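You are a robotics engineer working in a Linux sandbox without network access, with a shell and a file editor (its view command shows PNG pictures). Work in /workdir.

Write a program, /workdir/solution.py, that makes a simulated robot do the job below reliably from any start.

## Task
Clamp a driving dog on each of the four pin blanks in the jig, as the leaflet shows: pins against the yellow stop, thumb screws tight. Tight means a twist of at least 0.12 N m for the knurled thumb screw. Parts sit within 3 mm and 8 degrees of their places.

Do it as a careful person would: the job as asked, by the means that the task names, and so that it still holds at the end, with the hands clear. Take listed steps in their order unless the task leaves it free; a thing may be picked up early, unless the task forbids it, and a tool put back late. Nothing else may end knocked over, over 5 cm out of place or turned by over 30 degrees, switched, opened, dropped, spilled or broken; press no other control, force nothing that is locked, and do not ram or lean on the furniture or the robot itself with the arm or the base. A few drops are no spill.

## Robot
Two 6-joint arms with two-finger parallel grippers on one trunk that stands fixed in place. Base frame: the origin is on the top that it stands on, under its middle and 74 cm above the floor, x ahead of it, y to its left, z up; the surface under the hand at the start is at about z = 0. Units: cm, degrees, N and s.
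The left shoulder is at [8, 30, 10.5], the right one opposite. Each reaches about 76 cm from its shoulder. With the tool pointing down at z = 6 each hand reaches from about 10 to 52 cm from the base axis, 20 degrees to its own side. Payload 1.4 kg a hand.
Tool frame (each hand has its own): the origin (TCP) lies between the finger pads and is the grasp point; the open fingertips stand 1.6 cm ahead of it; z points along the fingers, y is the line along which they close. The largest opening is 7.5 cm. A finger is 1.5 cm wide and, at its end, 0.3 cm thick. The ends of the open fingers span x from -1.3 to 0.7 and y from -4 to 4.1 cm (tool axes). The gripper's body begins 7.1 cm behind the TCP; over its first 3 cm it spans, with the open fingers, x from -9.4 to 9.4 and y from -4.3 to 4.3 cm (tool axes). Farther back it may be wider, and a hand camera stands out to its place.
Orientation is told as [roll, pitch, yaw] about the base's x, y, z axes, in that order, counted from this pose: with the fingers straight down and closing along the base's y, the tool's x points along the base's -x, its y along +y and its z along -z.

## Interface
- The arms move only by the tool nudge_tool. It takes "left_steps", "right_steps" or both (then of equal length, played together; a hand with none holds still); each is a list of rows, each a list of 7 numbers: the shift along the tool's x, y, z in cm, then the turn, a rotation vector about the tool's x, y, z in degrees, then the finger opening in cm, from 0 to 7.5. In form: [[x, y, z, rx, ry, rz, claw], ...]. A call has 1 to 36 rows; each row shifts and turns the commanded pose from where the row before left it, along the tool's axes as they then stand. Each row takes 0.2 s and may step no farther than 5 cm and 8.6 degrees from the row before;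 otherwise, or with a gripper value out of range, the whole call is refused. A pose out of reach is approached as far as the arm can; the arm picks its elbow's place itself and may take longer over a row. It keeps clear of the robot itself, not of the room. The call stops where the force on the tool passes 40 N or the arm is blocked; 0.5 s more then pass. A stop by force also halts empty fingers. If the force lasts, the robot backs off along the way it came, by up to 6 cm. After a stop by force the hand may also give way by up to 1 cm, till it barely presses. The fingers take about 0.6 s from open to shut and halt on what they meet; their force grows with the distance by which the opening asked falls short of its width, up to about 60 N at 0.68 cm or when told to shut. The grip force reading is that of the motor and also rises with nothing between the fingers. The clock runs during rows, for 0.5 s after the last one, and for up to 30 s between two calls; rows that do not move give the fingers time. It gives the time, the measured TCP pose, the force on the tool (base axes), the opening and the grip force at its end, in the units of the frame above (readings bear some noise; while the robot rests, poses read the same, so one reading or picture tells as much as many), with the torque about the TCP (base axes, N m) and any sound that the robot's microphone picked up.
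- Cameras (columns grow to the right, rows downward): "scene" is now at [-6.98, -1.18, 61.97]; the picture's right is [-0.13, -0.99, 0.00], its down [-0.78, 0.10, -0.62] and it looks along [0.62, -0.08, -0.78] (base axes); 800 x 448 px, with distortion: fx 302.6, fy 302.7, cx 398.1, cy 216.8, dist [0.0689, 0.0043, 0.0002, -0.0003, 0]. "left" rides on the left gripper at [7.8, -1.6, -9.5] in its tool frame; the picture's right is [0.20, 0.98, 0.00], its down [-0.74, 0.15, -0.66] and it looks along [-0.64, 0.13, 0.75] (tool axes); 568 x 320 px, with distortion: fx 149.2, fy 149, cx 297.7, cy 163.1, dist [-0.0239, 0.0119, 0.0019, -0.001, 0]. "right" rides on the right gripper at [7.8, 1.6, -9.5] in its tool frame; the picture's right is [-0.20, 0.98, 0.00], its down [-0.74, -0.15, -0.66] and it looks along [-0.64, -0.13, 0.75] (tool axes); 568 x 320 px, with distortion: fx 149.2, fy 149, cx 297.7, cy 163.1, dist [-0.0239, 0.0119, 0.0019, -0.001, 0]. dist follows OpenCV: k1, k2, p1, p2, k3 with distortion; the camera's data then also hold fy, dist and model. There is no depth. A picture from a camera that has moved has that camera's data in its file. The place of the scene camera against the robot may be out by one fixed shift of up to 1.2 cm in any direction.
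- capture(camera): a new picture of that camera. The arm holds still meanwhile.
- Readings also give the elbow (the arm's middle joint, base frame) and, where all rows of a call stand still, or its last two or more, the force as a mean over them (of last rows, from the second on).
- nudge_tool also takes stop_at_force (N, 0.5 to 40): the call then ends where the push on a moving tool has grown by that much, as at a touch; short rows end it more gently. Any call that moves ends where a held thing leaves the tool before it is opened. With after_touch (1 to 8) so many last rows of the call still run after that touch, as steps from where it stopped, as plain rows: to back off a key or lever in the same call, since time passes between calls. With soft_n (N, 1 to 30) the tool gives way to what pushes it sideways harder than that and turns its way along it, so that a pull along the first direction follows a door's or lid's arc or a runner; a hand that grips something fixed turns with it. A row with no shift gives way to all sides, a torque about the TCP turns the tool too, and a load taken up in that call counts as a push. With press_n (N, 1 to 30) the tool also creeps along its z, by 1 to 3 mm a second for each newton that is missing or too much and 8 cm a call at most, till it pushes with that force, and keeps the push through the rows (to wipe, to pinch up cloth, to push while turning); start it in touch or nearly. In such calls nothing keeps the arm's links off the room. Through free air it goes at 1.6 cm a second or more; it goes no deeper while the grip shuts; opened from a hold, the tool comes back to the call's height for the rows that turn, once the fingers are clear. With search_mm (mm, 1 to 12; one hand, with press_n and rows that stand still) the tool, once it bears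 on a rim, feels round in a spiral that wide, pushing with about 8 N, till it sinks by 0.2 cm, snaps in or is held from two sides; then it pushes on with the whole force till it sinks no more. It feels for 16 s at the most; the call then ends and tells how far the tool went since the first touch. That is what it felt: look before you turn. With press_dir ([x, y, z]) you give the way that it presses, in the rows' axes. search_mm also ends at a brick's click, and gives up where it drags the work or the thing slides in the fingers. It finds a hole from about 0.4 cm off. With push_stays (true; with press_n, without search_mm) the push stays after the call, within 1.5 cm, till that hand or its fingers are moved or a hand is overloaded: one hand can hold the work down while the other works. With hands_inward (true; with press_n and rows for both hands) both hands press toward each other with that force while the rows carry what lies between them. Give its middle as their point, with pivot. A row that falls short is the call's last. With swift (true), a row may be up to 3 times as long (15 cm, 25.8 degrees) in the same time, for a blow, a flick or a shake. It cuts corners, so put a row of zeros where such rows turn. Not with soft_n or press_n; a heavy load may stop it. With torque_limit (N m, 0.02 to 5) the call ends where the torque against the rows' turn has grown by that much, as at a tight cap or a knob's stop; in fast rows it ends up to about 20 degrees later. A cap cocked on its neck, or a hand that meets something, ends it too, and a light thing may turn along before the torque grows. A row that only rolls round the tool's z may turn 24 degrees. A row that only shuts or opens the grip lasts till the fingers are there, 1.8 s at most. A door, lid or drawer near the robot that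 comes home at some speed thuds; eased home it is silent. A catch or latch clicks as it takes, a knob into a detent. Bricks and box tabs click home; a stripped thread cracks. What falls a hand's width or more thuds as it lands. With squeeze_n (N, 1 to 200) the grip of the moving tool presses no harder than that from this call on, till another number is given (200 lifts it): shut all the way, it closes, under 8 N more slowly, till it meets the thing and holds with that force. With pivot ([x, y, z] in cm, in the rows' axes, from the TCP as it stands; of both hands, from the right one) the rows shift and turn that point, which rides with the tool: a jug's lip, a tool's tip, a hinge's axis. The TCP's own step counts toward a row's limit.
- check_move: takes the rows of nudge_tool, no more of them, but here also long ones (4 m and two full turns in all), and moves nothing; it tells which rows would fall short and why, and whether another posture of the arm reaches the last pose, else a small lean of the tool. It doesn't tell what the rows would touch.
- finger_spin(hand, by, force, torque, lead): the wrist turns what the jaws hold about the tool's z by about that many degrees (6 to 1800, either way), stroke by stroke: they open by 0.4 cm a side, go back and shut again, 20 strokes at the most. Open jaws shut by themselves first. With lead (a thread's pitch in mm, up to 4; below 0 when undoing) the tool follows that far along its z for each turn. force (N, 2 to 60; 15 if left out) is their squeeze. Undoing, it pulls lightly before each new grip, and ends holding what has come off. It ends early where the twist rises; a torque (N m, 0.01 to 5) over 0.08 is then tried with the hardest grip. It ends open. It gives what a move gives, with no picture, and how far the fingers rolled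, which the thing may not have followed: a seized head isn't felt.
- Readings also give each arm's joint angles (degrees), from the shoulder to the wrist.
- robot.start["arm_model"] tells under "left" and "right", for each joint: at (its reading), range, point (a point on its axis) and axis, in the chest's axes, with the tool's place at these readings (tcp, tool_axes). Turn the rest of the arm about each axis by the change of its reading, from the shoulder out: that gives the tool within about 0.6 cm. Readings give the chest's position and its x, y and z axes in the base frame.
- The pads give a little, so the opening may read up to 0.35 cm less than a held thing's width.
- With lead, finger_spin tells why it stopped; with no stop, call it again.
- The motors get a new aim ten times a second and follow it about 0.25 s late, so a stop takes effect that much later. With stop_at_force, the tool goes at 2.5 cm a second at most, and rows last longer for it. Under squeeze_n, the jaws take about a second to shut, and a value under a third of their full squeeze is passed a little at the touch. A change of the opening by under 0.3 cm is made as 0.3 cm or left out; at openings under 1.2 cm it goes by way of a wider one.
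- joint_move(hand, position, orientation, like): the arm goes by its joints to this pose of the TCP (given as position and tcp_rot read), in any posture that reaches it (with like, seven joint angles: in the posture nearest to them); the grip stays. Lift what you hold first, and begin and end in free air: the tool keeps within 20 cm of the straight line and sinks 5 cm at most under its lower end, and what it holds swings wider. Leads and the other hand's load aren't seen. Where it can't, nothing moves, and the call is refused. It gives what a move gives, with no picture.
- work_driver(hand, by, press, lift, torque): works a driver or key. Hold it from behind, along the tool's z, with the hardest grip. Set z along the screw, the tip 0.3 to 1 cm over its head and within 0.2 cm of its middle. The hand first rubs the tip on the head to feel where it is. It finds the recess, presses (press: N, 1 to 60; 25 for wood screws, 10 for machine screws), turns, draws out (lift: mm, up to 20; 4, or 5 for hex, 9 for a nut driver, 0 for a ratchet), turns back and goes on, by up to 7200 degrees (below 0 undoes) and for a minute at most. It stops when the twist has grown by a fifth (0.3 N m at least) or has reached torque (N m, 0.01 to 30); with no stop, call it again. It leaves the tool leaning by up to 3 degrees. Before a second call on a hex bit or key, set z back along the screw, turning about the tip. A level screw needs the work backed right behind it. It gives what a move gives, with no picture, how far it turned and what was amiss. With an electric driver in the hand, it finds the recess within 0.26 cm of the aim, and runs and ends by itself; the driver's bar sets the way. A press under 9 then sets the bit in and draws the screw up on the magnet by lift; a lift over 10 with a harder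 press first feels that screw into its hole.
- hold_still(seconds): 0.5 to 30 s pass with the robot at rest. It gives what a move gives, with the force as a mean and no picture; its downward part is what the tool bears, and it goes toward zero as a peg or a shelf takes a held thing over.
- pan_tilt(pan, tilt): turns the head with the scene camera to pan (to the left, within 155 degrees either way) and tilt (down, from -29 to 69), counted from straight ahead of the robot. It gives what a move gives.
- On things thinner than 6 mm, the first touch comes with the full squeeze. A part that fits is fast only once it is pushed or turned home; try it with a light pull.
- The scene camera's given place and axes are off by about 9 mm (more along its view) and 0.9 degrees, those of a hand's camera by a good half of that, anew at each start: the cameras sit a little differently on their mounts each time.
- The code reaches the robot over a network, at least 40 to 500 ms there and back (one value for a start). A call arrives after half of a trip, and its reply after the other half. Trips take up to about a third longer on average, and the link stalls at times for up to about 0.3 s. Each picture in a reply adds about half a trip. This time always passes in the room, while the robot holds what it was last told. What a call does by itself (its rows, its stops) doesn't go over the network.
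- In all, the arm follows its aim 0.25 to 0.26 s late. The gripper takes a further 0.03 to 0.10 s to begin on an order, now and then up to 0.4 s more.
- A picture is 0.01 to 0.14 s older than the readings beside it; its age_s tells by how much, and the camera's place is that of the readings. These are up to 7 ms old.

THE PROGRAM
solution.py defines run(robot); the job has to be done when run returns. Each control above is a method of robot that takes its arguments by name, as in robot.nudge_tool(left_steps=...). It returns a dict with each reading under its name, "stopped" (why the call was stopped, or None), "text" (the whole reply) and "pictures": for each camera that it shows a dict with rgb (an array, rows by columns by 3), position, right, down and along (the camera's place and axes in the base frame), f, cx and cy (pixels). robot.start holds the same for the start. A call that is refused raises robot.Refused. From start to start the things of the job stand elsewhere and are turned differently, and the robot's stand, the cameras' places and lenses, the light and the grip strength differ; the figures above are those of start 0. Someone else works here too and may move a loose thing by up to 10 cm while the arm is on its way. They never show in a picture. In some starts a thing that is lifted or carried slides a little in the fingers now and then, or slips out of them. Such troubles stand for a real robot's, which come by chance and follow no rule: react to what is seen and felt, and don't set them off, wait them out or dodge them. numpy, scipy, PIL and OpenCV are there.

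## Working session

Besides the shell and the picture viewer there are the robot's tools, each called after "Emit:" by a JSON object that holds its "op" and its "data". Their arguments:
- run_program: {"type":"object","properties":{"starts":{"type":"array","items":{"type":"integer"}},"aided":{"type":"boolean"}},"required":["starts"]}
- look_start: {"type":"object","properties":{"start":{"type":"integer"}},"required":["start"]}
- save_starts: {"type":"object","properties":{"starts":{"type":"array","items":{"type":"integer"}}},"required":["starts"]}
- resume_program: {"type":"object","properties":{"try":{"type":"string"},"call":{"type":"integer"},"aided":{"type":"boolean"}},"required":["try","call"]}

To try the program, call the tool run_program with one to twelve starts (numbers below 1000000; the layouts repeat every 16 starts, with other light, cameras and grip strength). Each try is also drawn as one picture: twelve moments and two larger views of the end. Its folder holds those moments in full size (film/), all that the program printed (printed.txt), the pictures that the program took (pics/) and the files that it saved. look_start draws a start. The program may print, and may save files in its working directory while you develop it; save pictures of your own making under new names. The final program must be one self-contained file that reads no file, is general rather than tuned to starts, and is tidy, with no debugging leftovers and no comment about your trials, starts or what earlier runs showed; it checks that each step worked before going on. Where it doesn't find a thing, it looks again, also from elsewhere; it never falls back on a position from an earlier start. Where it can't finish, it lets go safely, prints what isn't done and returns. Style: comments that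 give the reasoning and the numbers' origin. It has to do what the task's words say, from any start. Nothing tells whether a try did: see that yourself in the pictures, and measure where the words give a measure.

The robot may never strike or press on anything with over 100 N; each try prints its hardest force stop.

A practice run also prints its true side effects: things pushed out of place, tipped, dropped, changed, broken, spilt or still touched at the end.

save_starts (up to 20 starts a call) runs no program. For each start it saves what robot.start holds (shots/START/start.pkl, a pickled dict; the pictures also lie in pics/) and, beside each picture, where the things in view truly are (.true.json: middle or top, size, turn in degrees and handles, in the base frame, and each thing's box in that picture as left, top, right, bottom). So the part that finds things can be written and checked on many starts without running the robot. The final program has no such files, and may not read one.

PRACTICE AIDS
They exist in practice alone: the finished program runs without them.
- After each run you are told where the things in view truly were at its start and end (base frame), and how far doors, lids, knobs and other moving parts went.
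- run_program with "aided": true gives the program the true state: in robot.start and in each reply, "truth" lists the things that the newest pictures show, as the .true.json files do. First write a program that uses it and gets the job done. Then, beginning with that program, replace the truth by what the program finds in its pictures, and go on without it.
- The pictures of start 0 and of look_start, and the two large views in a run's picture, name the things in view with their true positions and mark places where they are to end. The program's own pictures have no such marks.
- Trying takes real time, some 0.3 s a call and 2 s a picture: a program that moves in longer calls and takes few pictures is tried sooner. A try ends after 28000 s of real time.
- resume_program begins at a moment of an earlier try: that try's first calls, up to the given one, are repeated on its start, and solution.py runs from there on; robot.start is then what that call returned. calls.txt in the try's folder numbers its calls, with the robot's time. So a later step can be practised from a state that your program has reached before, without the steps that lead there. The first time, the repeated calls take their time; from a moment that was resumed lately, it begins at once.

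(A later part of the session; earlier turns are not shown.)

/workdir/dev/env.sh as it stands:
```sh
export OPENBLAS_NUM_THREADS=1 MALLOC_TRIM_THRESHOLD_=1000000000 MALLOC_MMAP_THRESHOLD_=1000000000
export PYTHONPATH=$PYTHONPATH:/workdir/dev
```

```bash
cd /workdir; cat src/l_hand.py src/m_job.py
```

```text
# -------------------------------------------------------------------------- taking and putting

SQUEEZE = {'dog': 35, 'pin': 50, 'screw': 35}  # all steel; a pin held off its middle needs the most
SLID = np.array([.4, .03, .4, .5, 8, .5])  # in the tool's axes: a part slides and turns along the pads
NUDGED = np.array([.15, .15, .15, 3, 3, 3])
EMPTY = .25  # shut fingers read less than this only with nothing between them
TIPS = {'dog': TAIL, 'screw': SHANK}  # how far below its origin the end is that goes into a hole
LIFTS = {'dog': 4.5, 'pin': 2.5, 'screw': 2.8}  # enough to get a part out of any hole or notch


class Grasp:
    """An arm's hold on a part: one of its grips, taken on one of its twins."""

    def __init__(self, arm, part, grip, twin):
        self.arm, self.part, self.twin = arm, part, twin
        self.hold, self.width, self.opening = twin @ grip[0], grip[1], grip[2]


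class Handler(Worker):
    """Takes parts from where they are and puts them into holes and notches."""

    def see_home(self, view, home):
        """Fits what a part rests on, or is to rest on. Of those only the stores can be moved."""
        arm, group = view.eye.parent, self.group(home)
        if home is self.belief:  # bare wood has no outline, but what stands on it has
            for thing in (self.jig, *self.stores.values(), self.leaflet):
                if thing.known():
                    self.spot(view, thing, group=self.group(thing))
        elif home.kind in STORES.values():
            if not (self.spot(view, home, ON_TABLE / 3, ON_TABLE * 2, group=group)
                    or self.spot(view, home, .4, 1.2, group=group, doubted=arm)):
                raise Missing(home)
        elif not self.spot(view, self.jig, .4, 1.2, doubted=arm) and view.fit([self.jig]).count > 150:
            raise Missing(self.jig)
        elif home is not self.jig:
            self.spot(view, home)

    def see_part(self, view, part, *spreads):
        if part.kind not in STORES:
            self.see_home(view, part)
            return True
        self.see_home(view, part.parent)
        return self.spot(view, part, *spreads)

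    def see_held(self, arm, home):
        if arm.width < EMPTY:
            raise Trouble(f'the {arm.held.kind} has slipped out')
        view = self.look(arm)
        self.see_home(view, home)
        view.explain(but=arm.held)
        slid = np.kron(np.eye(2), arm.held.local()[:3, :3].T) * SLID
        return self.spot(view, arm.held, slid / 3, slid)

    def reach(self, grasp):
        """Brings the open fingers round the part, looking at it ever closer."""
        arm, part = grasp.arm, grasp.part

        def pose(back):
            return part.pose() @ grasp.hold @ shift(z=-back)

        arm.open(grasp.opening)
        if not norm((arm.solve(arm.behind(pose(0))) - arm.angles()) * LEVERS) < 10:
            self.go(arm, self.stand_off(arm, arm.behind(pose(0))))
            self.see_part(self.look(arm), part)
        self.go(arm, arm.solve(arm.behind(pose(0))))
        seen = self.see_part(self.look(arm), part)
        arm.straight(arm.behind(pose(0), 2.5))
        if not (self.see_part(self.look(arm), part) or seen):
            raise Missing(part)
        arm.straight(pose(0), .15)
        arm.trim(np.array([0, 0, 1.]), pose(-1)[:3, 3], .08, level=True)
        if norm((arm.pose() - pose(0))[:3] @ (0, 0, 1, 1)) > .3:
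            raise Trouble(f'the fingers do not get round the {part.kind}')

    @staticmethod
    def squeeze(grasp, force):
        width = grasp.arm.grip(force)
        if not -.4 < width - grasp.width < .15:
            grasp.arm.open(grasp.opening)
            raise Trouble(f'the fingers shut to {width} cm on the {grasp.part.kind}')

    def clasp(self, grasp, force):
        arm, part = grasp.arm, grasp.part
        self.squeeze(grasp, force)
        part.pass_to(arm, (.03, .03, .03, .5, .5, .5), snapped(part.kind, grasp.width))
        arm.held = part

    def take(self, grasp):
        arm, home = grasp.arm, grasp.part.parent
        self.reach(grasp)
        self.clasp(grasp, SQUEEZE[grasp.part.kind])
        arm.lift(LIFTS[grasp.part.kind])
        if home is not self.belief:
            home.loosen(ON_TABLE * (.1, .1, 0, 0, 0, .1))  # it may have been dragged a little

    def way_in(self, kind, place):
        """The poses, counted from a place, by which a part comes down to it."""
        if kind != 'pin':
            return np.array([inv(place) @ shift(z=LIFTS[kind] + .3) @ place])
        if min(norm((apply(place, (-PIN_HALF, 0, 0)) - arm.chain.base)[:2]) for arm in self.arms) > 9:
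            return np.array([shift(z=3), shift(z=1.1)])
        # A shoulder overhangs the place of the pin's rear end, so that end goes in first, under it.
        return np.array([shift(-PIN_HALF, 0, .7) @ turn(y=-tilt) @ shift(PIN_HALF + ahead)
                         for tilt, ahead in ((12, 3), (12, 0), (4, 0))])

    def bring(self, grasp, home, seat, way):
        """Carries the held part through poses near a seat on home, looking again at each.

        Returns the handiest twin of the seat.
        """
        arm, part = grasp.arm, grasp.part
        turns, place = [(t @ inv(grasp.twin), cost) for t, cost in twins(part.kind)], home.pose() @ seat
        cost = grasp_costs(Room(self, arm, grasp.opening), place, turns, inv(part.local())[None], place @ way, -.2)
        if not np.isfinite(cost.min()):
            raise Trouble(f'there is no room to put the {part.kind} down')
        twin = turns[cost.argmin()][0]

        def tool(offset):
            return home.pose() @ seat @ offset @ twin @ inv(part.local())

        self.go(arm, self.stand_off(arm, tool(way[0])))
        self.see_held(arm, home)
        self.go(arm, arm.solve(tool(way[0])))
        self.see_held(arm, home)
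        for offset in way[1:]:
            arm.straight(tool(offset), .2)
            self.see_held(arm, home)
        return seat @ twin

    def probe(self, arm, home, mouth, aside):
        """Aims the held part's tip at the mouth of a hole, sinks it, and returns how deep it got."""
        part, tip = arm.held, np.array([0, 0, -TIPS[arm.held.kind]])
        # The hover is the posture of first touch with the shoulder alone turned back.
        q = arm.solve(home.pose() @ mouth @ frame(-tip) @ inv(part.local()))
        point = apply(part.local(), tip)
        q[1] += .65 / (arm.place_of(point, q + (0, 1, 0, 0, 0, 0)) - arm.place_of(point, q))[2]
        arm.glide([q], .25)
        for _ in range(4):
            self.see_held(arm, home)
            before, point, target = arm.q, apply(part.local(), tip), (home.pose() @ mouth)[:3, 3]
            arm.trim(point, target + aside, .035)
            if abs(arm.q - before).max() < .05:
                break
        arm.move(np.linspace(arm.angles(), arm.posture_for(point, target - .9 * UP, [1]), 6)[1:], hold=2, free=False)
        return target[2] - arm.place_of(point, arm.angles())[2]

    def insert(self, grasp, home, seat, depth):
        """Puts the held dog or screw into a hole that takes so much of it, and lets go."""
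        arm, part = grasp.arm, grasp.part
        seat = self.bring(grasp, home, seat, self.way_in(part.kind, home.pose() @ seat))
        mouth = seat @ shift(z=depth - TIPS[part.kind])
        # The camera is least sure along its own line of sight, so later tries feel along that.
        along = unit(arm.eye.pose()[:3, 2] * (1, 1, 0))
        across = np.cross(UP, along)
        for x, y in ((0, 0), (.07, 0), (.15, 0), (-.08, 0), (.23, 0), (.05, .1), (.05, -.1), (-.17, 0), (.32, 0), (-.27, 0)):
            # On the rim the arm gives way by 2 mm; in the hole it gets 7 mm deep or more.
            if self.probe(arm, home, mouth, x * along + y * across) > .5:
                break
        else:
            raise Trouble(f'the {part.kind} does not find its hole')
        if depth > 1:
            arm.straight(shift(z=.1) @ home.pose() @ seat @ inv(part.local()), .15, free=False)
        arm.relax()

    def lay(self, grasp, home, seat):
        """Lowers the held part onto a seat: V blocks, notches or the table."""
        arm, part = grasp.arm, grasp.part
        seat = self.bring(grasp, home, seat, self.way_in(part.kind, home.pose() @ seat))
        arm.straight(shift(z=-.05) @ home.pose() @ seat @ inv(part.local()), .1, free=False)
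        arm.relax()

    def let_go(self, grasp, home, seat, spread):
        """Leaves the part to settle on its seat, draws back, and tells whether it is seen there."""
        arm, part = grasp.arm, grasp.part
        arm.open(grasp.opening)
        part.put(home, seat, spread)
        arm.straight(arm.behind(arm.pose()))
        return self.see_part(self.look(arm), part)


# ----------------------------------------------------------------------------------- the job

# Where each part is let go at a station: the dog seated; the pin in the V blocks, 4 mm short of
# its dog; the screw on the start of the thread, which lies 7.7 mm down in the boss.
THREAD_DEPTH = .77
ON_THREAD = shift(z=BOSS_TOP + SHANK - THREAD_DEPTH)
TARGETS = {'dog': shift(0, 0, AXIS_HEIGHT), 'pin': shift(-1.1 - PIN_HALF, 0, AXIS_HEIGHT),
           'screw': shift(0, 0, AXIS_HEIGHT) @ ON_THREAD}
SCREWED_HOME = AXIS_HEIGHT + PIN_RADIUS + SHANK  # the head's height with the tip on the pin
PITCH, SWING_STEP = .1, 8  # cm a turn; degrees a row
SETTLED = (.04, .04, .02, 1.5, 1, 1.5)  # a dog's play in its hole and between its cheeks


class Job(Handler):
    def __init__(self, robot):
        super().__init__(robot)
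        self.fitted = {kind: {} for kind in STORES}  # the part at each station
        self.done = {kind: set() for kind in STORES}  # the stations at which it passed its check
        self.errand, self.drawn, self.failures = None, False, 0

    def costs(self, arm, options, turns, place, path, skip=()):
        """The cost of each grip with a part at a place, and the turn that goes with it."""
        cost = np.zeros((len(options), len(turns)))
        for opening in {option[2] for option in options}:
            chosen = [k for k, option in enumerate(options) if option[2] == opening]
            holds = np.array([options[k][0] for k in chosen])
            cost[chosen] = grasp_costs(Room(self, arm, opening, skip, alone=True), place, turns, holds, path)
        return cost.min(1), cost.argmin(1)

    def takes(self, part, options):
        """For each arm, the cost of lifting a part with each grip, and the twin that goes with it."""
        lifted = shift(z=LIFTS[part.kind]) @ part.pose()
        return [self.costs(arm, options, twins(part.kind), part.pose(), [lifted], [part]) for arm in self.arms]

    def gives(self, kind, options):
        """For each open station and each arm, the cost of putting a part in with each grip."""
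        places = [self.jig.pose() @ shift(y=y) @ TARGETS[kind] for y in STATIONS if y not in self.fitted[kind]]
        return np.array([[self.costs(arm, options, twins(kind), place, place @ self.way_in(kind, place))
                          for arm in self.arms] for place in places])

    def plan(self, parts):
        """Pairs parts with the open stations; returns a grasp and a station for the first pair."""
        kind = parts[0].kind
        stations = [y for y in STATIONS if y not in self.fitted[kind]]
        options = grips(kind, parts[0].parent is self.belief)
        takes, gives = np.array([self.takes(part, options) for part in parts]), self.gives(kind, options)
        total = takes[:, None, :, 0] + gives[None, :, :, 0] + [option[3] for option in options]
        total += self.failures * self.dice.uniform(0, 2, total.shape)  # so that a retry goes another way
        least = np.minimum(total.min((2, 3)), 99)
        # Hard stations come first, while there is room, and hard parts last, when there is room.
        i, j = min(zip(*linear_sum_assignment(least)),
                   key=lambda p: least[p] + takes[p[0], :, 0].min() - 2 * min(gives[p[1], :, 0].min(), 20))
        if least[i, j] == 99:
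            return None
        side, k = np.unravel_index(total[i, j].argmin(), total.shape[2:])
        return Grasp(self.arms[side], parts[i], options[k], twins(kind)[int(takes[i, side, 1, k])][0]), stations[j]

    def place(self, grasp, station):
        """Puts the held part in at a station."""
        part, kind = grasp.part, grasp.part.kind
        seat = shift(y=station) @ TARGETS[kind]
        if kind == 'dog':
            self.insert(grasp, self.jig, seat, RAIL_TOP + TAIL - AXIS_HEIGHT)
            spread = SETTLED
        elif kind == 'pin':
            self.lay(grasp, self.jig, seat)
            seat, spread = self.lying(part, station)
        else:
            self.insert(grasp, self.fitted['dog'][station], ON_THREAD, THREAD_DEPTH)
            spread = (.04, .04, .08, .5, .5, 0)
        self.fitted[kind][station] = part
        if not self.let_go(grasp, self.jig, seat, spread):
            raise Missing(part)

    def lying(self, pin, station):
        """The pin as it will lie in the V blocks once it is let go."""
        along = min((inv(self.jig.pose()) @ pin.pose())[0, 3], STOP_FACE - PIN_HALF)
        return shift(along, station, AXIS_HEIGHT), (.2, .01, .01, 0, .05, .05)

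    def sliding_grasp(self, arms, pin):
        """The best hold for pushing a pin on, and the stroke for which the V blocks leave it room."""
        leans = np.arange(-50, 51, 10)
        # The holds are shallow, since a finger is narrowest at its end.
        holds, extra = np.array([DOWNWARD @ turn(y=lean) @ shift(.1, 0, -1.2) for lean in leans]), (leans / 35) ** 2
        turns = [(shift(x - pin.local()[0, 3]) @ twin, cost)
                 for x in np.arange(-9, -6.5, .25) for twin, cost in twins('pin')]
        for stroke, spare in ((2.4, .3), (1.6, .3), (1.2, .15)):
            for arm in arms:
                room = Room(self, arm, 2.3, [pin], alone=True)
                cost = extra[:, None] + sum(grasp_costs(room, pin.pose() @ shift(x), turns, holds, spare=spare)
                                            for x in (0, stroke))
                k, j = np.unravel_index(cost.argmin(), cost.shape)
                if np.isfinite(cost[k, j]):
                    return Grasp(arm, pin, (holds[k], 2 * PIN_RADIUS, 2.3), turns[j][0]), stroke
        raise Trouble('there is no room to slide the pin')

    def nearest_first(self, part):
        return sorted(self.arms, key=lambda arm: norm((arm.pose() - part.pose())[:3, 3]))

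    def push_home(self, station):
        """Slides a pin through its dog, in strokes, till it is seen against the stop.

        The last stroke aims up to 2 cm too far, which the soft wrist turns into a push of 4 N.
        The fingers open with that push still on, so that they cannot draw the pin back.
        """
        pin = self.fitted['pin'][station]
        for _ in range(6):
            if self.short_of_stop(pin) < .15:
                return
            grasp, stroke = self.sliding_grasp(self.nearest_first(pin), pin)
            arm = grasp.arm
            self.make_room(arm, pin.pose()[:3, 3])
            self.reach(grasp)
            # Pressed into the Vs it would jam, so the hold is light and the stroke rises a little.
            start = pin.pose() @ grasp.hold
            end = frame(self.jig.pose()[:3, :3] @ (stroke, 0, .12)) @ start
            self.clasp(grasp, 9)
            arm.move(arm.solve(line(start, end, 9)), hold=2, free=False)
            self.let_go(grasp, self.jig, *self.lying(pin, station))
        raise Trouble('the pin does not reach the stop')

    @staticmethod
    def short_of_stop(pin):
        return STOP_FACE - PIN_HALF - pin.local()[0, 3]

    def turning_grasp(self, arms, screw):
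        """The hold that lets a hand swing farthest round a screw, and the turns along that swing."""
        turns = [(turn(z=-yaw), 0) for yaw in range(0, 720, SWING_STEP)]  # clockwise from above, twice round
        leans = np.arange(-45, 46, 5)
        holds = np.array([DOWNWARD @ turn(y=lean) @ shift(.1, 0, -1.1) for lean in leans])
        low = screw.pose() @ shift(z=SCREWED_HOME - screw.local()[2, 3])
        best = 0, None
        for arm in arms:
            room = Room(self, arm, 3.6, [screw], alone=True)
            fine = np.isfinite(grasp_costs(room, low, turns, holds, [shift(z=1) @ low], .3, 2))
            postures = arm.solve(low @ np.array([t for t, _ in turns]) @ holds[:, None])
            # Near a stretched elbow, or past a joint's limit, a small turn needs a large move.
            fine[:, 1:] &= abs(np.diff(postures, axis=1)).max(2) < 11
            for hold, lean, row in zip(holds, leans, fine):
                run = 0
                for k, clear in enumerate(row):
                    run = (run + 1) * clear
                    worth = min(run, 25) / (1 + ((lean + 5) / 30) ** 2)
                    if run > 3 and worth > best[0]:
                        best = worth, (arm, hold, np.array([t for t, _ in turns[k + 1 - run:k + 1]]))
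            if best[0] > 8:
                break
        if not best[1]:
            raise Trouble('there is no room to turn the screw')
        arm, hold, swing = best[1]
        spare = max(len(swing) - 25, 0) // 2
        swing = swing[spare:spare + 25]
        return Grasp(arm, screw, (hold, 2 * HEAD_RADIUS, 3.6), swing[0]), swing @ hold

    def stroke(self, grasp, swing):
        """Turns a screw through one swing and comes back. Returns the twist felt, or inf at a stop."""
        arm = grasp.arm
        sinking = np.array([shift(z=-PITCH * k * SWING_STEP / 360) for k in range(len(swing))])
        path = arm.solve(grasp.part.pose() @ sinking @ swing)
        self.squeeze(grasp, 30)
        try:
            arm.glide(path[1:], 1.15, free=False, torque_limit=.22)
            twist = arm.twist
        except Stopped as stop:
            if 'torque' not in str(stop) and 'held thing' not in str(stop):
                raise
            twist = np.inf
        arm.open(grasp.opening)
        arm.glide(path[norm(path - arm.angles()).argmin()::-1], 1.15)
        return twist

    def tighten(self, station):
        """Turns a screw, stroke by stroke, till it is down on the pin and twice turns hard.

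        The pads pass on 0.013 N m for each newton of squeeze, so 30 N gives up to 0.4 N m. The
        running thread takes under 0.05 N m; a stroke ends at 0.22, nearly twice what is asked for.
        """
        screw, pin = self.fitted['screw'][station], self.fitted['pin'][station]
        grasp, swing = self.turning_grasp(self.nearest_first(screw), screw)
        arm = grasp.arm
        self.make_room(arm, screw.pose()[:3, 3])
        self.reach(grasp)
        pin.loosen((.1, 0, 0, 0, 0, 0))
        self.see_part(self.look(arm), pin, (.5, 0, 0, 0, 0, 0))
        if self.short_of_stop(pin) > .25:
            self.done['pin'].discard(station)
            raise Trouble('a pin has come away from the stop')
        twists, firm = [], 0
        for _ in range(int(12 * 360 / SWING_STEP / len(swing))):  # it takes six turns
            twists.append(self.stroke(grasp, swing))
            screw.loosen((0, 0, .07, 0, 0, 0))
            self.see_part(self.look(arm), screw)
            idle = min(*twists, abs(arm.twist) + .1)
            firm = firm + 1 if twists[-1] > idle + .18 else 0
            if firm == 2:
                break
        arm.straight(arm.behind(arm.pose()))
        self.see_part(self.look(arm), screw)
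        if firm < 2 or screw.local()[2, 3] > SCREWED_HOME + .2:
            raise Trouble('the screw is not tight on its pin')

    def draw_closer(self):
        """Drags the pin rest toward the nearer arm and turns its pins that way.

        3 cm and 20 degrees stay well within the 5 cm and 30 degrees that count as out of place.
        """
        rest = self.stores['pin']
        arm = min(self.arms, key=lambda arm: norm(arm.chain.base - rest.pose()[:3, 3]))
        x, y = unit(apply(inv(rest.pose()), arm.chain.base)[:2])
        drag = shift(3 * x, 3 * y) @ turn(z=np.clip(np.degrees(np.arctan(-x / y)), -20, 20))
        leans = np.arange(-60, 61, 10)
        holds = np.array([DOWNWARD @ turn(y=lean) @ shift(.1, 0, -.9) for lean in leans])
        # It is held by the top of a rail, high enough to clear the crosspieces.
        turns = [(shift(along, side * 4.215, 2) @ turn(z=yaw), 0)
                 for along in (-6.3, -4.2, -2.1, 0, 2.1, 4.2, 6.3) for side in (-1, 1) for yaw in (0, 180)]
        room = Room(self, arm, 3, [rest], alone=True)
        cost = (leans[:, None] / 35) ** 2 + sum(
            grasp_costs(room, place, turns, holds, spare=.8) for place in (rest.pose(), rest.pose() @ drag))
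        k, j = np.unravel_index(cost.argmin(), cost.shape)
        if not np.isfinite(cost[k, j]):
            raise Trouble('the pin rest is out of reach')
        grasp = Grasp(arm, rest, (holds[k], 1.57, 3), turns[j][0])
        self.make_room(arm, rest.pose()[:3, 3])
        self.reach(grasp)
        goal, self.drawn = rest.pose() @ drag, True
        self.squeeze(grasp, 35)
        arm.straight(goal @ grasp.hold, .15, free=False)
        arm.relax()
        self.let_go(grasp, self.belief, rest.local() @ drag, ON_TABLE / 2)

    def errand_for(self, kind):
        parts = [part for part in self.parts[kind] if part.parent is self.stores[kind]]
        errand = self.plan(parts)
        if not errand and kind == 'pin' and not self.drawn:
            self.draw_closer()
            errand = self.plan(parts)
        return errand

    def fetch(self, kind):
        errand = self.errand_for(kind)
        if not errand:
            raise Trouble(f'no arm can bring a {kind} to an open station')
        self.errand = grasp, station = errand
        self.make_room(grasp.arm, grasp.part.pose()[:3, 3], apply(self.jig.pose(), (-5, station, 0)))
        self.take(grasp)

    def fit_next(self, kind):
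        """Does what is left to do for one part: fetching it, placing it, driving it home."""
        if self.fitted[kind].keys() == self.done[kind]:
            if not any(arm.held for arm in self.arms):
                self.fetch(kind)
            self.place(*self.errand)
        station = min(self.fitted[kind].keys() - self.done[kind])
        if kind == 'pin':
            self.push_home(station)
        if kind == 'screw':
            self.tighten(station)
        self.done[kind].add(station)
```

```bash
cd /workdir; cat src/m_loose.py src/n_run.py; cat dev/dbg.py dev/x8.py dev/x10.py
```

```text
# ------------------------------------------------------------------------ parts that have fallen

def all_round(rest, count, span=360):
    return [turn(z=yaw) @ rest for yaw in np.arange(count) * span / count]


def grid(reach, spacing):
    steps = np.arange(-reach, reach + .01, spacing)
    return np.array([(x, y, 0) for x in steps for y in steps])


# How a part comes to rest on a level surface: a dog on its rim and tail, on its face or with its
# tail in a hole; a screw on its side or on its head.
ON_RIM, ON_FACE = shift(z=1.72) @ turn(x=71), shift(z=.69) @ turn(y=90)
ON_SIDE, ON_HEAD = shift(z=HEAD_RADIUS) @ turn(x=90), shift(z=HEAD_HALF) @ turn(x=180)
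RESTS = {'dog': all_round(ON_RIM, 15) + all_round(ON_FACE, 12) + all_round(shift(z=2.5), 6, 180),
         'screw': all_round(ON_SIDE, 12) + [ON_HEAD], 'pin': all_round(shift(z=PIN_RADIUS), 24, 180)}
ASTRAY = {'dog': (.5, .5, .5, 12, 12, 12), 'screw': (.5, .5, .5, 12, 12, 12), 'pin': (1, .5, 1, 0, 6, 4)}
FLAT = np.array([.5, .5, .03, 1, 1, 10])  # in the base's axes: a part that lies flat can only slide and turn
# How a part is laid down so that it can be taken the right way up. A screw that is tipped from
# its head by more than 58 degrees falls onto its side.
LAID = {'dog': [ON_RIM, ON_FACE], 'screw': [ON_SIDE, shift(z=1.3) @ turn(x=108), ON_HEAD], 'pin': RESTS['pin'][:1]}


class Finder(Job):
    """Finds a part that has fallen, and gets it into a pose from which it can be fitted."""

    def level(self, kind, pose):
        """The height of the highest thing under a part's body."""
        tops, balls = [0], PART_BALLS[kind]
        for thing in (self.jig, *self.stores.values()):
            local = apply(inv(thing.pose()) @ pose, balls[balls[:, 2] == 0, :3])
            for middle, half, _ in thing.shape.bounds:
                size = abs(middle[:3, :3]) @ half
                if (abs(local - middle[:3, 3]) < size)[:, :2].all(1).any():
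                    tops.append(middle[2, 3] + size[2])
        return max(tops)

    def settled(self, kind, pose):
        """The nearest pose in which a part lies flat on what is under it, and the spread about that."""
        rest = min(RESTS[kind], key=lambda rest: angle(rest[2, :3], pose[2, :3]))[2]
        pose = pose @ turn(*unit(np.cross(rest[:3], pose[2, :3])) * angle(rest[:3], pose[2, :3]))
        pose[2, 3] = rest[3] + self.level(kind, pose)
        return pose, np.kron(np.eye(2), pose[:3, :3].T) * FLAT

    def guesses(self, view, part, point):
        """The poses about a point at which a lost part fits one picture best."""
        shifts, rough, fits, poses = grid(2, .2), [], [], []
        for tile in point * (1, 1, 0) + grid(16, 4):
            if norm(tile - point) < 17 and view.framed(apply(inv(view.eye.pose()), tile)):
                for rest in RESTS[part.kind]:
                    pose = frame(tile + UP * self.level(part.kind, frame(tile) @ rest)) @ rest
                    part.put(self.belief, pose, 0)
                    score, aside = view.scan(part, shifts)
                    rough.append((score, frame(aside) @ pose))
        for _, pose in sorted(rough, key=lambda guess: -guess[0])[:50]:
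            part.put(self.belief, pose, ASTRAY[part.kind])
            fits.append(view.fit([part]))
        part.parent = None
        for fit in sorted(fits, key=Fit.merit, reverse=True):
            pose = view.eye.pose() @ fit.pose
            if fit.quality > FOUND and all(norm((pose - other)[:3] @ (1, 0, 1, 1)) > .5 for other in poses):
                poses.append(pose)
        return poses[:12]

    def support(self, views, part, pose, spread):
        """Each picture's count of edges for a part near a pose, beyond chance, and the pose they agree on."""
        for _ in range(2):  # the second round judges the pose that the first has found
            kept = self.belief.x.copy(), self.belief.cov.copy()
            part.put(self.belief, pose, spread)
            merits = np.zeros(len(views))
            for k, view in enumerate(views):
                fit = view.fit([part])
                merits[k] = (fit.quality - STILL_THERE) * fit.count
                if merits[k] > 0:
                    view.accept(part, fit)
            pose, part.parent = part.pose(), None
            self.belief.x, self.belief.cov = kept
        balls = PART_BALLS[part.kind]
        sunk = (apply(pose, balls[:, :3])[:, 2] < .2 * balls[:, 3] - .2).any()
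        return merits * (not sunk), pose

    def hunt(self, part):
        """Looks for a lost part about its last place, till three pictures agree on where it lies."""
        kind, hint = part.kind, part.nominal[:3, 3] * (1, 1, 0) + UP
        seats = [self.stores[kind].pose() @ place for place in PLACES[kind]]
        seats += [self.jig.pose() @ shift(y=y) @ TARGETS[kind] for y in STATIONS if y not in self.fitted[kind]]
        views, poses, point = [], [], hint
        for _ in range(5):
            for view in self.close_views(point, 2):
                self.see_home(view, self.belief)
                view.shelve(part)
                views = [view, *views[:5]]
                poses += self.guesses(view, part, point)
            judged = sorted((self.support(views, part, pose, ASTRAY[kind]) for pose in poses + seats),
                            key=lambda pair: (norm(pair[1][:3, 3] - hint) / 4) ** 2 - pair[0].sum())
            (merits, pose), poses = judged[0], [pose for _, pose in judged[:10]]
            if (merits > 5).sum() > 2 and merits.sum() > 24:
                # The pictures tell height and tilt poorly, so it is taken to lie flat if that fits too.
                flat, spread = self.settled(kind, pose)
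                lying, flat = self.support(views, part, flat, spread)
                pose, spread = (flat, spread / 2) if lying.sum() > .75 * merits.sum() else (pose, NUDGED)
                return part.put(self.belief, pose, spread)
            promising = merits.sum() > 8 and norm(pose[:3, 3] - point) > .5
            point = pose[:3, 3] if promising else apply(frame(hint) @ turn(z=self.dice.uniform(0, 360)), (15, 0, 0))
        part.put(None, frame(hint), 0)
        raise Trouble(f'the {kind} that was lost is not found')

    def free_spots(self, part):
        """Bare spots amid the things and the arms, where there is sure to be table; the nearest first."""
        stands = [self.jig, *self.stores.values()]
        corners = [thing.pose()[:3, 3] for thing in stands] + [arm.chain.base for arm in self.arms]
        spots = self.dice.dirichlet([.4] * len(corners), 300) @ corners * (1, 1, 0)
        free = np.min([norm((spots - arm.chain.base)[:, :2]) - 14 for arm in self.arms], 0)
        for thing in self.things:
            if thing.known() and thing is not part:
                middle, half, _ = thing.shape.hull
                outside = abs(apply(inv(thing.pose() @ middle), spots)) - half
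                free = np.minimum(free, norm(np.maximum(outside, 0)))
        needed = min(norm(PART_BALLS[part.kind][:, :3]).max() + 3, np.sort(free)[-6])
        return sorted(spots[free >= needed], key=lambda spot: norm(spot - part.pose()[:3, 3]))[::3][:8]

    def stopover(self, part):
        """A grasp on a loose part, and a pose on the table to lay it in so that it can then be fitted."""
        kind, options = part.kind, grips(part.kind, True)
        extra = np.array([option[3] for option in options])
        takes, turns = np.array(self.takes(part, options)).transpose(1, 0, 2)
        takes, onward = takes + extra / 9, self.gives(kind, options)[:, :, 0].min(0) + extra
        least, best = np.inf, None
        for spot in self.free_spots(part):
            for seat in [frame(spot) @ pose for rest in LAID[kind] for pose in all_round(rest, 8)]:
                there = np.full(takes.shape, np.inf)
                for side, arm in enumerate(self.arms):
                    # Only the best few grips on either leg are worth trying there.
                    chosen = np.r_[np.argsort(takes[side])[:25], np.argsort(onward[side])[:60]]
                    there[side, chosen] = self.costs(arm, [options[k] for k in chosen], twins(kind), seat,
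                                                     [shift(z=LIFTS[kind]) @ seat], [part])[0]
                side, k = np.unravel_index((takes + there).argmin(), takes.shape)
                cost = (takes + there).min() + min((there + onward).min(), 50) + self.dice.uniform()
                if cost < least:
                    least = cost
                    best = Grasp(self.arms[side], part, options[k], twins(kind)[int(turns[side, k])][0]), seat
            if least < 20:
                break
        if not best:
            raise Trouble(f'the {kind} lies where no hand gets at it')
        return best

    def turn_over(self, part):
        grasp, seat = self.stopover(part)
        self.errand = grasp, None
        self.make_room(grasp.arm, part.pose()[:3, 3], seat[:3, 3])
        self.take(grasp)
        self.lay(grasp, self.belief, seat)
        if not self.let_go(grasp, self.belief, *self.settled(part.kind, seat)):
            raise Missing(part)

    def errand_for(self, kind):
        """A loose part comes first, as it may lie in the way of the others."""
        for part in self.parts[kind]:
            if not part.known():
                self.hunt(part)
            if part.parent is self.belief:
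                errand = self.plan([part])
                for _ in range(3):
                    if not errand:
                        self.turn_over(part)
                        errand = self.plan([part])
                return errand
        return super().errand_for(kind)


# ------------------------------------------------------------------------ when a step fails

STORE_DEPTHS = {'dog': 2.4, 'screw': 1.3}  # how deep a part stands in its block


class Supervisor(Finder):
    """Works through the leaflet's steps and mends what goes wrong."""

    def station_of(self, part):
        return next((y for y, fitted in self.fitted[part.kind].items() if fitted is part), None)

    def lose(self, part):
        """Strikes a part off wherever it was. Its last place is kept as a hint."""
        station = self.station_of(part)
        self.fitted[part.kind].pop(station, None)
        self.done[part.kind].discard(station)
        part.put(None, part.pose(), 0)

    def back_off(self, arm):
        """Gets a hand out of the work: upward with a part that it carries, else open and backward."""
        part = arm.held
        if part and self.station_of(part) is not None:  # a pin that was being slid stays in its dog
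            part.put(self.jig, *self.lying(part, self.station_of(part)))
        elif part and arm.width < EMPTY:
            self.lose(part)
        elif part:
            if self.room(arm).clearance(arm.angles()[None])[0] < 1:
                arm.lift(LIFTS[part.kind])
            return
        arm.open(arm.claw or max(arm.width + 1.1, 2.3))
        if self.room(arm).clearance(arm.angles()[None], 3)[0] < 2:
            arm.straight(arm.behind(arm.pose()))

    def put_back(self, grasp):
        """Returns the held part to its store or, failing that, sets it down where it is."""
        arm, part, kind = grasp.arm, grasp.part, grasp.part.kind
        store, seat = self.stores[kind], PLACES[kind][self.parts[kind].index(part)]
        with suppress(Trouble):
            self.make_room(arm, store.pose()[:3, 3])
            if kind == 'pin':
                self.lay(grasp, store, seat)
            else:
                self.insert(grasp, store, seat, STORE_DEPTHS[kind])
            self.let_go(grasp, store, seat, IN_STORE[kind])
        self.back_off(arm)
        if arm.held:
            self.set_down(arm)
            self.back_off(arm)

    def set_down(self, arm):
        """Lowers a held part to whatever lies under it, and lets go."""
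        path = arm.solve(line(arm.pose(), shift(z=-arm.pose()[2, 3]) @ arm.pose(), 100))
        free = np.cumprod((arm.chain.margin(path) > 0) & (self.room(arm).clearance(np.nan_to_num(path)) > .1))
        if free.any():
            arm.glide(path[:free.sum()], .3, free=False)
        self.lose(arm.held)
        arm.open(arm.width + 1.1)

    def recover(self, trouble):
        for arm in self.arms:
            self.back_off(arm)
            arm.loosen(.3)
        thing = getattr(trouble, 'thing', None)
        if thing and thing.kind not in STORES:
            self.seek([thing])
        elif thing and not any(self.see_part(view, thing, NUDGED) for view in self.close_views(thing.pose()[:3, 3], 2)):
            self.lose(thing)
        if any(arm.held for arm in self.arms):
            grasp, station = self.errand
            if self.failures > 1 or station is None:  # a fresh grasp may do better
                self.put_back(grasp)

    def work(self):
        self.survey()
        trouble = None
        for _ in range(40):  # twelve parts, and room for retries
            kinds = [kind for kind in STORES if len(self.done[kind]) < len(STATIONS)]
            if not kinds or self.failures > 6:
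                break
            try:
                if trouble:
                    self.recover(trouble)
                self.fit_next(kinds[0])
                trouble, self.failures = None, 0
            except (Trouble, self.robot.Refused, np.linalg.LinAlgError) as error:
                print(f'Trouble with a {kinds[0]}: {error}')
                trouble, self.failures = error, self.failures + 1

    def finish(self):
        """Leaves the hands empty and clear of the work."""
        for arm in self.arms:
            with suppress(Trouble):
                self.back_off(arm)
                if arm.held:
                    self.put_back(self.errand[0])
            with suppress(Trouble):
                if arm.held:
                    self.set_down(arm)
                self.back_off(arm)
                self.park(arm, [self.heart()])


def run(robot):
    job = Supervisor(robot)
    try:
        job.work()
    except Trouble as trouble:
        print(f'Cannot begin: {trouble}')
    job.finish()
    steps = {'dog': 'dogs seated', 'pin': 'pins against the stop', 'screw': 'screws tight'}
    counts = ', '.join(f'{len(job.done[kind])} of {len(STATIONS)} {text}' for kind, text in steps.items())
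    print('Done:' if all(len(done) == len(STATIONS) for done in job.done.values()) else 'NOT done; only', counts)

# ---- dev hooks
import pickle, time, traceback, os
np.set_printoptions(precision=2,suppress=True,linewidth=200)
_LOG=open('log.txt','w')
def log(*a): print(*a,file=_LOG,flush=True)
_N=[0]; _CUR={}
def _wrap(cls,name,after=None,before=None):
    f=getattr(cls,name)
    def g(self,*a,**k):
        if before: before(self,*a,**k)
        r=f(self,*a,**k)
        if after: after(self,r,*a,**k)
        return r
    setattr(cls,name,g)
def _flush():
    if 'im' in _CUR:
        cv2.imwrite(_CUR['name'],_CUR['im'][::-1,::-1] if _CUR['flip'] else _CUR['im'],[1,85]); _CUR.clear()
def _view(self,v,arm=None,picture=None):
    _flush(); _N[0]+=1
    s=3 if arm else 2
    _CUR.update(s=s,name=f'v{_N[0]:03d}.jpg',flip=bool(arm),im=cv2.resize(np.clip(v.image[...,::-1]*1.15,0,255).astype(np.uint8),None,fx=s,fy=s,interpolation=cv2.INTER_CUBIC))
    log(f'-- view {_N[0]} {arm.side if arm else "scene"} call {_CALLS[0]}', arm.pose()[:3,3] if arm else '')
_wrap(Bench,'view',_view)
def _paint(view,group,col):
    if 'im' not in _CUR: return
    P,S=view.outline(group,2.5); M=inv(view.eye.pose())@group[0].pose(); s=_CUR['s']
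    for u in view.pixels(apply(M,P)):
        cv2.circle(_CUR['im'],tuple(np.rint(((u+.5)*s-.5)*16).astype(int)),13,col,-1,cv2.LINE_AA,4)
_spot=Worker.spot
def spot(self,view,thing,*spreads,group=None,**k):
    was=inv(view.eye.pose())@thing.pose()
    r=_spot(self,view,thing,*spreads,group=group,**k)
    now=inv(view.eye.pose())@thing.pose()
    if r: log(f'   {thing.kind} q={r.quality:.2f} n={r.count} s={r.surprise:.1f} moved',gap(was,now),*(('in jig',(inv(self.jig.pose())@thing.pose())[:3,3],(inv(self.jig.pose())@thing.pose())[:3,2 if thing.kind=='screw' else 0]*57.3) if thing.kind in STORES and thing.parent not in self.stores.values() else ('z',thing.pose()[2,3].round(2))))
    else:
        f=view.fit(group or [thing]); log(f'   {thing.kind} NOT SEEN q={f.quality:.2f} n={f.count} s={f.surprise:.1f}')
    _paint(view,group or [thing],(0,255,0) if r else (0,0,255))
    return r
Worker.spot=spot
_wrap(Bench,'find',lambda s,r,t,v:log('   find',t.kind,r,t.pose()[:2,3] if t.known() else '',np.degrees(np.arctan2(*t.pose()[1::-1,0])).round(1) if t.known() else ''))
_wrap(Arm,'move',lambda s,r,p,*a,**k:log(f'      move {s.side} n={len(p)} short',r,'q',s.q.round(1),'tw',s.twist,'w',s.width,'lead',s.lead.ravel()) )
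_wrap(Arm,'trim',lambda s,r,*a,**k:log(f'   trim left {r:.3f}'))
_wrap(Arm,'grip',lambda s,r,*a,**k:log(f'   grip {r}'))
_wrap(Handler,'probe',lambda s,r,*a,**k:log(f'   ENTER depth {r:.2f}'))
_wrap(Job,"plan",lambda s,r,*a,**k:r and log(f'PLAN {r[0].part.kind} {s.parts[r[0].part.kind].index(r[0].part)} -> {r[1]} {r[0].arm.side} w={r[0].width} hold',r[0].hold[:3,3],'z',(r[0].part.pose()@r[0].hold)[:3,2]))
_wrap(Job,'turning_grasp',lambda s,r,*a:log('TURN',r[0].arm.side,len(r[1]),'z',r[1][0][:3,2]))
_wrap(Job,'sliding_grasp',lambda s,r,*a:log('SLIDE',r[0].arm.side,'stroke',round(r[1],2),'z',r[0].hold[:3,2]))
_CALLS=[0]; _REC=[]
_wrap(Arm,'send',lambda s,r,c,*a,**k:_REC.append(('send',s.side,np.array(c),np.array(r[s.side+'_joint angles'])[JOINTS],r[s.side+'_ft_force'],r[s.side+'_moment'],r['clock'])))
_wrap(Arm,'read',lambda s,r,*a:_REC.append(('read',s.side,s.q.copy(),s.reading.copy(),s.held and s.held.kind)))
_wrap(View,'accept',lambda s,r,t,f:_REC.append(('fit',getattr(s.eye.parent,'side',None),t.kind,f.pose,f.weight,f.pull,s.eye.local(),t.pose())))
class Spy:
    def __init__(s,r): s.__dict__['r']=r
    def __getattr__(s,n):
        f=getattr(s.r,n)
        if n in('start','Refused'): return f
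        def g(**k):
            _CALLS[0]+=1; r=f(**k)
            if r.get('stopped'): log('STOPPED',r['stopped'])
            t=[l for l in r.get('text','').split('\n') if l and not l.startswith(('clock','left_','right_','chest','head pan','stops so far','left joints allow','right joints allow'))]
            if t and n!='capture': log('   TEXT',' | '.join(t)[:400])
            s.__dict__['last']=r
            return r
        return g
def save(job,name):
    r=job.robot; job.robot=None
    for a in job.arms: a.robot=None
    try: pickle.dump(_state(job),open(name,'wb'))
    finally:
        job.robot=r
        for a in job.arms: a.robot=r
    log('SAVED',name,'call',_CALLS[0])
def _state(job):
    things=[job.overhead.parent,job.overhead]+job.things+[t for a in job.arms for t in (a.eye,a.fingers,a.stand)]
    objs=[job.belief]+job.arms+things
    ref=lambda o: None if o is None else [k for k,x in enumerate(objs) if x is o][0]
    return dict(start={k:v for k,v in job._start.items()},x=job.belief.x,cov=job.belief.cov,things=[(ref(t.parent),t.nominal) for t in things],
        arms=[{**{k:v for k,v in a.__dict__.items() if isinstance(v,(np.ndarray,float,int))},'held':ref(a.held)} for a in job.arms],
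        fitted={k:{y:ref(p) for y,p in d.items()} for k,d in job.fitted.items()},done=job.done,calls=_CALLS[0],drawn=job.drawn,failures=job.failures,
        errand=job.errand and (ref(job.errand[0].arm),ref(job.errand[0].part),{k:v for k,v in job.errand[0].__dict__.items() if k not in('arm','part')},job.errand[1]))
def restore(robot,st):
    class F: start=st['start']
    job=Supervisor(F); job.robot=robot; job._start=st['start']
    things=[job.overhead.parent,job.overhead]+job.things+[t for a in job.arms for t in (a.eye,a.fingers,a.stand)]
    objs=[job.belief]+job.arms+things
    job.belief.x,job.belief.cov=st['x'],st['cov']
    for t,(p,n) in zip(things,st['things']): t.parent,t.nominal=None if p is None else objs[p],n
    for a,d in zip(job.arms,st['arms']):
        a.__dict__.update(d); a.robot=robot; a.held=None if d['held'] is None else objs[d['held']]
    job.fitted={k:{y:objs[p] for y,p in d.items()} for k,d in st['fitted'].items()}
    _CALLS[0]=st['calls']; job.done=st['done']; job.drawn=st.get('drawn',False); job.failures=st.get('failures',0)
    if st.get('errand'):
        a,p,d,y=st['errand']; g=Grasp.__new__(Grasp); g.__dict__.update(d,arm=objs[a],part=objs[p]); job.errand=g,y
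    return job
def guarded(f):
    def run(robot):
        t=time.time()
        try: f(Spy(robot))
        except Exception: log(traceback.format_exc()); print(traceback.format_exc()[-400:])
        pickle.dump(_REC,open('rec.pkl','wb'))
        _flush(); print('calls',_CALLS[0],'views',_N[0],'real',round(time.time()-t),'cpu',round(time.process_time()))
    return run
def _fit_next(s,kind):
    name=f'{kind}{len(s.done[kind])}'+(f'_{s.failures}' if s.failures else '')+'.pkl'
    save(s,name)
_wrap(Job,'fit_next',before=_fit_next)
def _rec(s,t):
    log('RECOVER',t,[f.name for f in traceback.extract_tb(t.__traceback__) if f.name!='g'][1:]); save(s,f'trouble{_CALLS[0]}.pkl')
_wrap(Supervisor,'recover',before=_rec)
_wrap(Job,'stroke',lambda s,r,*a:log('   STROKE',r))
_init=Supervisor.__init__
def _i(s,robot): _init(s,robot); s._start=robot.start
Supervisor.__init__=_i
_wrap(Finder,'hunt',lambda s,r,p:log('FOUND',p.kind,p.pose()[:3,3],'tilt',angle(p.pose()[:3,0 if p.kind=='pin' else 2],UP).round()),lambda s,p:log('HUNT',p.kind,p.nominal[:3,3]))
_wrap(Finder,'stopover',lambda s,r,p:log('STOPOVER',r[0].arm.side,'w',r[0].width,'z',(p.pose()@r[0].hold)[:3,2],'->',r[1][:3,3],r[1][:3,2]))
_wrap(Supervisor,'put_back',before=lambda s,g:log('PUTBACK'))
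_wrap(Supervisor,'set_down',before=lambda s,g:log('SETDOWN'))
run=guarded(run)
# resume from a saved state: dev/resume.txt names the pickle
def run(robot):
    st=pickle.load(open(RESUME,'rb')); job=restore(robot,st)
    for a in job.arms: a.read(robot.start)
    job.survey=lambda:None
    if 'trouble' in RESUME:
        job.failures=1; job.recover(Trouble('resumed'))
    if 'ONLY' in globals():
        trouble=None
        for _ in range(8):
            try:
                if trouble: job.recover(trouble)
                job.fit_next(ONLY); break
            except Trouble as e:
                print('Trouble',e); trouble=e; job.failures+=1
    else: job.work()
    job.finish(); print(job.done)
run=guarded(run)
```

```bash
cd /workdir; . dev/env.sh; df -h . | tail -1; cat dev/held.py; python dev/held.py 030 | cut -c1-200 | head -90
```

```text
/dev/vda        252G  6.3G   75G   8% /
import re,glob,sys,numpy as np
for pat in sys.argv[1:]:
    print('==',pat); D={}; Q={}
    for f in sorted(glob.glob(f'/workdir/runs/{pat}*/log.txt')):
        held=None; view=0; kind=None
        for l in open(f):
            if l.startswith('PLAN'): kind=l.split()[1]; held=False
            if l.startswith('-- view'): view=l.split()[2]
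            if l.startswith('   grip') and held is False: held=True
            m=re.search(r' w (\S+) ',l)
            if held and m and float(m[1])>{'dog':2.,'pin':1.8,'screw':2.8}[kind] and 'ENTER' not in l: held=None
            if 'ENTER' in l: D.setdefault(kind,[]).append(float(l.split()[-1]))
            if held and l.startswith('   '+kind+' '):
                Q.setdefault(kind,[]).append((float(re.search(r'q=(\S+)',l)[1]),int(re.search(r'n=(\d+)',l)[1])))
                m=re.search(r'moved \[(.*?)\]',l)
                if m:
                    v=np.array(m[1].split(),float)
                    if np.linalg.norm(v[:3])>.14 or np.linalg.norm(v[3:])>3: print(f.split('/')[-2],view,l.strip()[:80])
    for k,v in D.items(): print(k,'depths',np.histogram(v,np.arange(0,1.11,.1))[0])
    for k,v in Q.items(): print(k,'q',np.percentile(np.array(v)[:,0],[2,10,50,90]).round(2),'n',np.percentile(np.array(v)[:,1],[2,10,50,90]))
== 030
030_start201 175 screw q=0.83 n=23 s=1.9 moved [ 0.03  0.16 -0.53 -0.84  0.15  0.  ] in jig [-0.7
030_start202 7 dog q=0.61 n=39 s=5.5 moved [-0.04 -0.33 -0.72  7.42 -0.14 -0.1 ] in jig [ -0.18
030_start204 44 pin q=0.67 n=77 s=1.5 moved [-0.11  0.01 -0.11  0.    0.26  0.26] in jig [-6.04 
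030_start205 42 pin q=0.73 n=94 s=1.3 moved [-0.12  0.   -0.08  0.01 -0.86 -0.07] in jig [-8.77 
030_start205 123 screw q=0.52 n=28 s=0.7 moved [-0.04 -0.21 -0.26  1.25 -0.26 -0.01] in jig [ 0.0
030_start205 144 screw q=0.81 n=18 s=1.0 moved [ 0.01 -0.02 -0.4  -1.48  0.02 -0.01] in jig [ 0.1
030_start207 139 screw q=0.66 n=22 s=2.0 moved [ 0.02  0.03  0.14 -2.64  0.97  0.  ] in jig [ 0.8
030_start209 66 pin q=0.77 n=83 s=1.7 moved [ 0.14 -0.    0.05 -0.02  1.11 -0.34] in jig [-9.5  
030_start209 94 pin q=0.75 n=86 s=2.6 moved [-0.19  0.03  0.09 -0.01  1.09 -0.36] in jig [-8.55 
030_start209 107 screw q=0.50 n=23 s=0.3 moved [ 0.08 -0.03 -0.19  0.46  1.24  0.  ] in jig [ -0.
030_start210 34 dog q=0.72 n=37 s=5.7 moved [ 0.    0.16 -0.86  0.9   0.67 -0.17] in jig [-0.12 
030_start210 44 pin q=0.80 n=60 s=2.8 moved [-0.15  0.02  0.01 -0.03 -0.14 -0.08] in jig [ -8.36
030_start211 22 dog q=0.76 n=45 s=1.5 moved [-0.   -0.09 -0.15  0.14  0.14  0.01] in jig [-0.24 
030_start211 30 dog q=0.66 n=45 s=2.1 moved [-0.   -0.11 -0.17 -0.3  -0.2   0.03] in jig [-0.17 
030_start211 31 dog q=0.68 n=51 s=1.2 moved [-0.    0.04 -0.14 -2.08  0.13  0.13] in jig [ -0.07
dog depths [ 2  7  2  1  1  2  3  4 14 13  9]
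screw depths [ 0  0  0  0  2  3  2 13 21  1  0]
dog q [0.46 0.59 0.72 0.83] n [34. 37. 43. 52.]
pin q [0.47 0.56 0.71 0.83] n [15.46 45.5  82.   94.9 ]
screw q [0.35 0.52 0.69 0.81] n [14.86 18.   23.   30.  ]
```

```bash
cd /workdir; . dev/env.sh; cat dev/crop.py; cat dev/ctx.sh; grep -n "ENTER\|PLAN screw\|RECOVER\|   screw" runs/030_start209/log.txt | cut -c1-170 | sed -n '9,50p'
```

```text
"""crop.py run x y w h scale views...: overlay crops over the raw ones"""
import sys,cv2,numpy as np,re,glob
run=sys.argv[1]; x,y,w,h,s=map(int,sys.argv[2:7]); L=open(f'/workdir/runs/{run}/log.txt').read(); top=[];low=[]
for v in sys.argv[7:]:
    im=cv2.imread(f'/workdir/runs/{run}/v{int(v):03d}.jpg')
    top.append(cv2.resize(im[y*3:(y+h)*3,x*3:(x+w)*3],(w*s,h*s),interpolation=cv2.INTER_CUBIC))
    m=re.search(rf'-- view {v} (\w+) call (\d+)',L); f=glob.glob(f'/workdir/runs/{run}/pics/*_{m[1]}.png')
    f=[p for p in f if int(p.split('/')[-1].split('_')[0])==int(m[2])]
    raw=cv2.imread(f[0])[::-1,::-1] if f else np.zeros((320,568,3),np.uint8)
    raw=np.clip(raw*(150/max(np.percentile(raw.mean(2),70),1)),0,255).astype(np.uint8)
    low.append(cv2.resize(raw[y:y+h,x:x+w],(w*s,h*s),interpolation=cv2.INTER_CUBIC))
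cv2.imwrite('/tmp/a.jpg',np.vstack([np.hstack(top),np.hstack(low)]),[1,90])
#!/bin/bash
# ctx.sh run_start k n [width]: the n log lines before the k-th RECOVER
L=/workdir/runs/$1/log.txt; at=$(grep -n '^RECOVER' $L | sed -n "$2p" | cut -d: -f1)
head -n $at $L | grep -v 'fingers q\|^SAVED\|TEXT stopped\|^STOPPED' | sed 's/ lead \[.*//; s/\[ */[/g; s/  */ /g; s/ tw / t/; s/in jig/@/' | tail -n $3 | cut -c1-${4:-150}
310:   ENTER depth 0.86
653:PLAN screw 1 -> -10.5 right w=2.18 hold [-0.22  0.08  0.98] z [ 0.12 -0.05 -0.99]
657:   screw block q=0.84 n=191 s=0.4 moved [-0.02 -0.02 -0.03  0.03  0.01  0.  ] z -0.01
658:   screw q=0.77 n=31 s=0.1 moved [ 0.   -0.02 -0.01  0.04 -0.12  0.01] z 2.68
662:   screw block q=0.86 n=195 s=0.8 moved [-0.01 -0.01 -0.01  0.01 -0.01  0.01] z -0.02
663:   screw q=0.77 n=31 s=0.1 moved [-0.   -0.01 -0.01  0.03 -0.11 -0.  ] z 2.68
667:   screw block q=0.83 n=199 s=0.4 moved [ 0.    0.   -0.02 -0.   -0.01  0.02] z -0.02
668:   screw q=0.77 n=34 s=0.1 moved [ 0.   -0.   -0.01 -0.12 -0.04 -0.  ] z 2.67
677:   screw q=0.39 n=27 s=0.1 moved [ 0.01 -0.01  0.   -0.09 -0.25  0.  ] in jig [ -0.09 -10.48  14.24] [-0.9  -0.39 57.29]
682:   screw q=0.50 n=23 s=0.3 moved [ 0.08 -0.03 -0.19  0.46  1.24  0.  ] in jig [ -0.   -10.52  11.86] [ 1.13 -0.14 57.29]
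687:   screw q=0.42 n=17 s=0.0 moved [ 0.03 -0.01 -0.03 -0.03 -0.09  0.  ] in jig [  0.03 -10.46  10.16] [-1.66 -0.09 57.28]
695:   screw q=0.46 n=17 s=0.1 moved [ 0.03 -0.01 -0.03 -0.13 -0.26 -0.  ] in jig [ -0.   -10.46  10.14] [-1.83  0.05 57.27]
701:   screw q=0.41 n=17 s=0.0 moved [ 0.02 -0.01 -0.02 -0.03 -0.1  -0.  ] in jig [ -0.   -10.46  10.12] [-1.9   0.03 57.27]
707:   screw q=0.49 n=16 s=0.0 moved [ 0.01 -0.01 -0.01  0.01  0.01 -0.  ] in jig [ -0.04 -10.48  10.11] [-1.78  0.03 57.27]
710:   ENTER depth 0.45
715:   screw q=0.48 n=18 s=0.0 moved [ 0.01 -0.01 -0.01 -0.04 -0.15  0.  ] in jig [ -0.05 -10.48  10.41] [-2.34 -0.12 57.25]
721:   screw q=0.55 n=18 s=0.0 moved [ 0.01 -0.01 -0.01 -0.03 -0.1   0.  ] in jig [  0.   -10.47  10.39] [-2.53 -0.17 57.24]
724:   ENTER depth 0.47
729:   screw q=0.51 n=17 s=0.0 moved [ 0.01 -0.01 -0.01 -0.01 -0.06  0.  ] in jig [ -0.1  -10.54  10.5 ] [-2.17  0.1  57.26]
738:   screw q=0.55 n=23 s=0.1 moved [ 0.03 -0.02 -0.03 -0.07 -0.2   0.  ] in jig [  0.16 -10.5   10.5 ] [-2.9  -0.01 57.23]
746:   screw q=0.49 n=21 s=0.0 moved [ 0.01 -0.01 -0.02 -0.06 -0.15  0.  ] in jig [  0.12 -10.49  10.5 ] [-2.91 -0.02 57.23]
750:   ENTER depth 0.50
755:   screw NOT SEEN q=0.13 n=30 s=0.0
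756:RECOVER the screw is not seen where it should be ['fit_next', 'place']
762:   screw NOT SEEN q=0.06 n=27 s=0.0
767:   screw q=0.51 n=23 s=3.1 moved [ 0.07  0.27  0.01 -0.46  0.35  0.01] in jig [  0.07 -10.24   9.08] [ 0.35  0.45 57.3 ]
774:   screw NOT SEEN q=0.12 n=31 s=0.0
779:   screw NOT SEEN q=0.20 n=31 s=0.1
784:   screw NOT SEEN q=0.16 n=34 s=0.1
785:RECOVER the screw is not seen where it should be ['fit_next', 'tighten', 'reach']
788:RECOVER right arm: out of reach ['recover', 'back_off', 'straight', 'glide', 'move', 'send']
796:   screw NOT SEEN q=0.11 n=31 s=0.1
801:   screw NOT SEEN q=0.14 n=34 s=0.2
802:RECOVER the screw is not seen where it should be ['fit_next', 'tighten', 'reach']
805:RECOVER right arm: out of reach ['recover', 'back_off', 'straight', 'glide', 'move', 'send']
813:   screw NOT SEEN q=0.14 n=31 s=0.1
818:   screw NOT SEEN q=0.22 n=34 s=0.1
819:RECOVER the screw is not seen where it should be ['fit_next', 'tighten', 'reach']
```

```bash
cd /workdir; . dev/env.sh; sed -n '670,712p' runs/030_start209/log.txt | grep -- "-- view"; python dev/crop.py 030_start209 230 95 70 70 5 106 107 108 112
```

```text
-- view 106 right call 354 [ 35.39 -26.53  15.27]
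-- view 107 right call 356 [ 35.41 -26.5   13.1 ]
-- view 108 right call 358 [ 35.37 -26.48  11.39]
-- view 109 right call 362 [ 35.3  -26.5   11.39]
-- view 110 right call 364 [ 35.28 -26.48  11.4 ]
-- view 111 right call 366 [ 35.23 -26.49  11.4 ]
-- view 112 right call 369 [ 35.19 -26.53  11.7 ]
```

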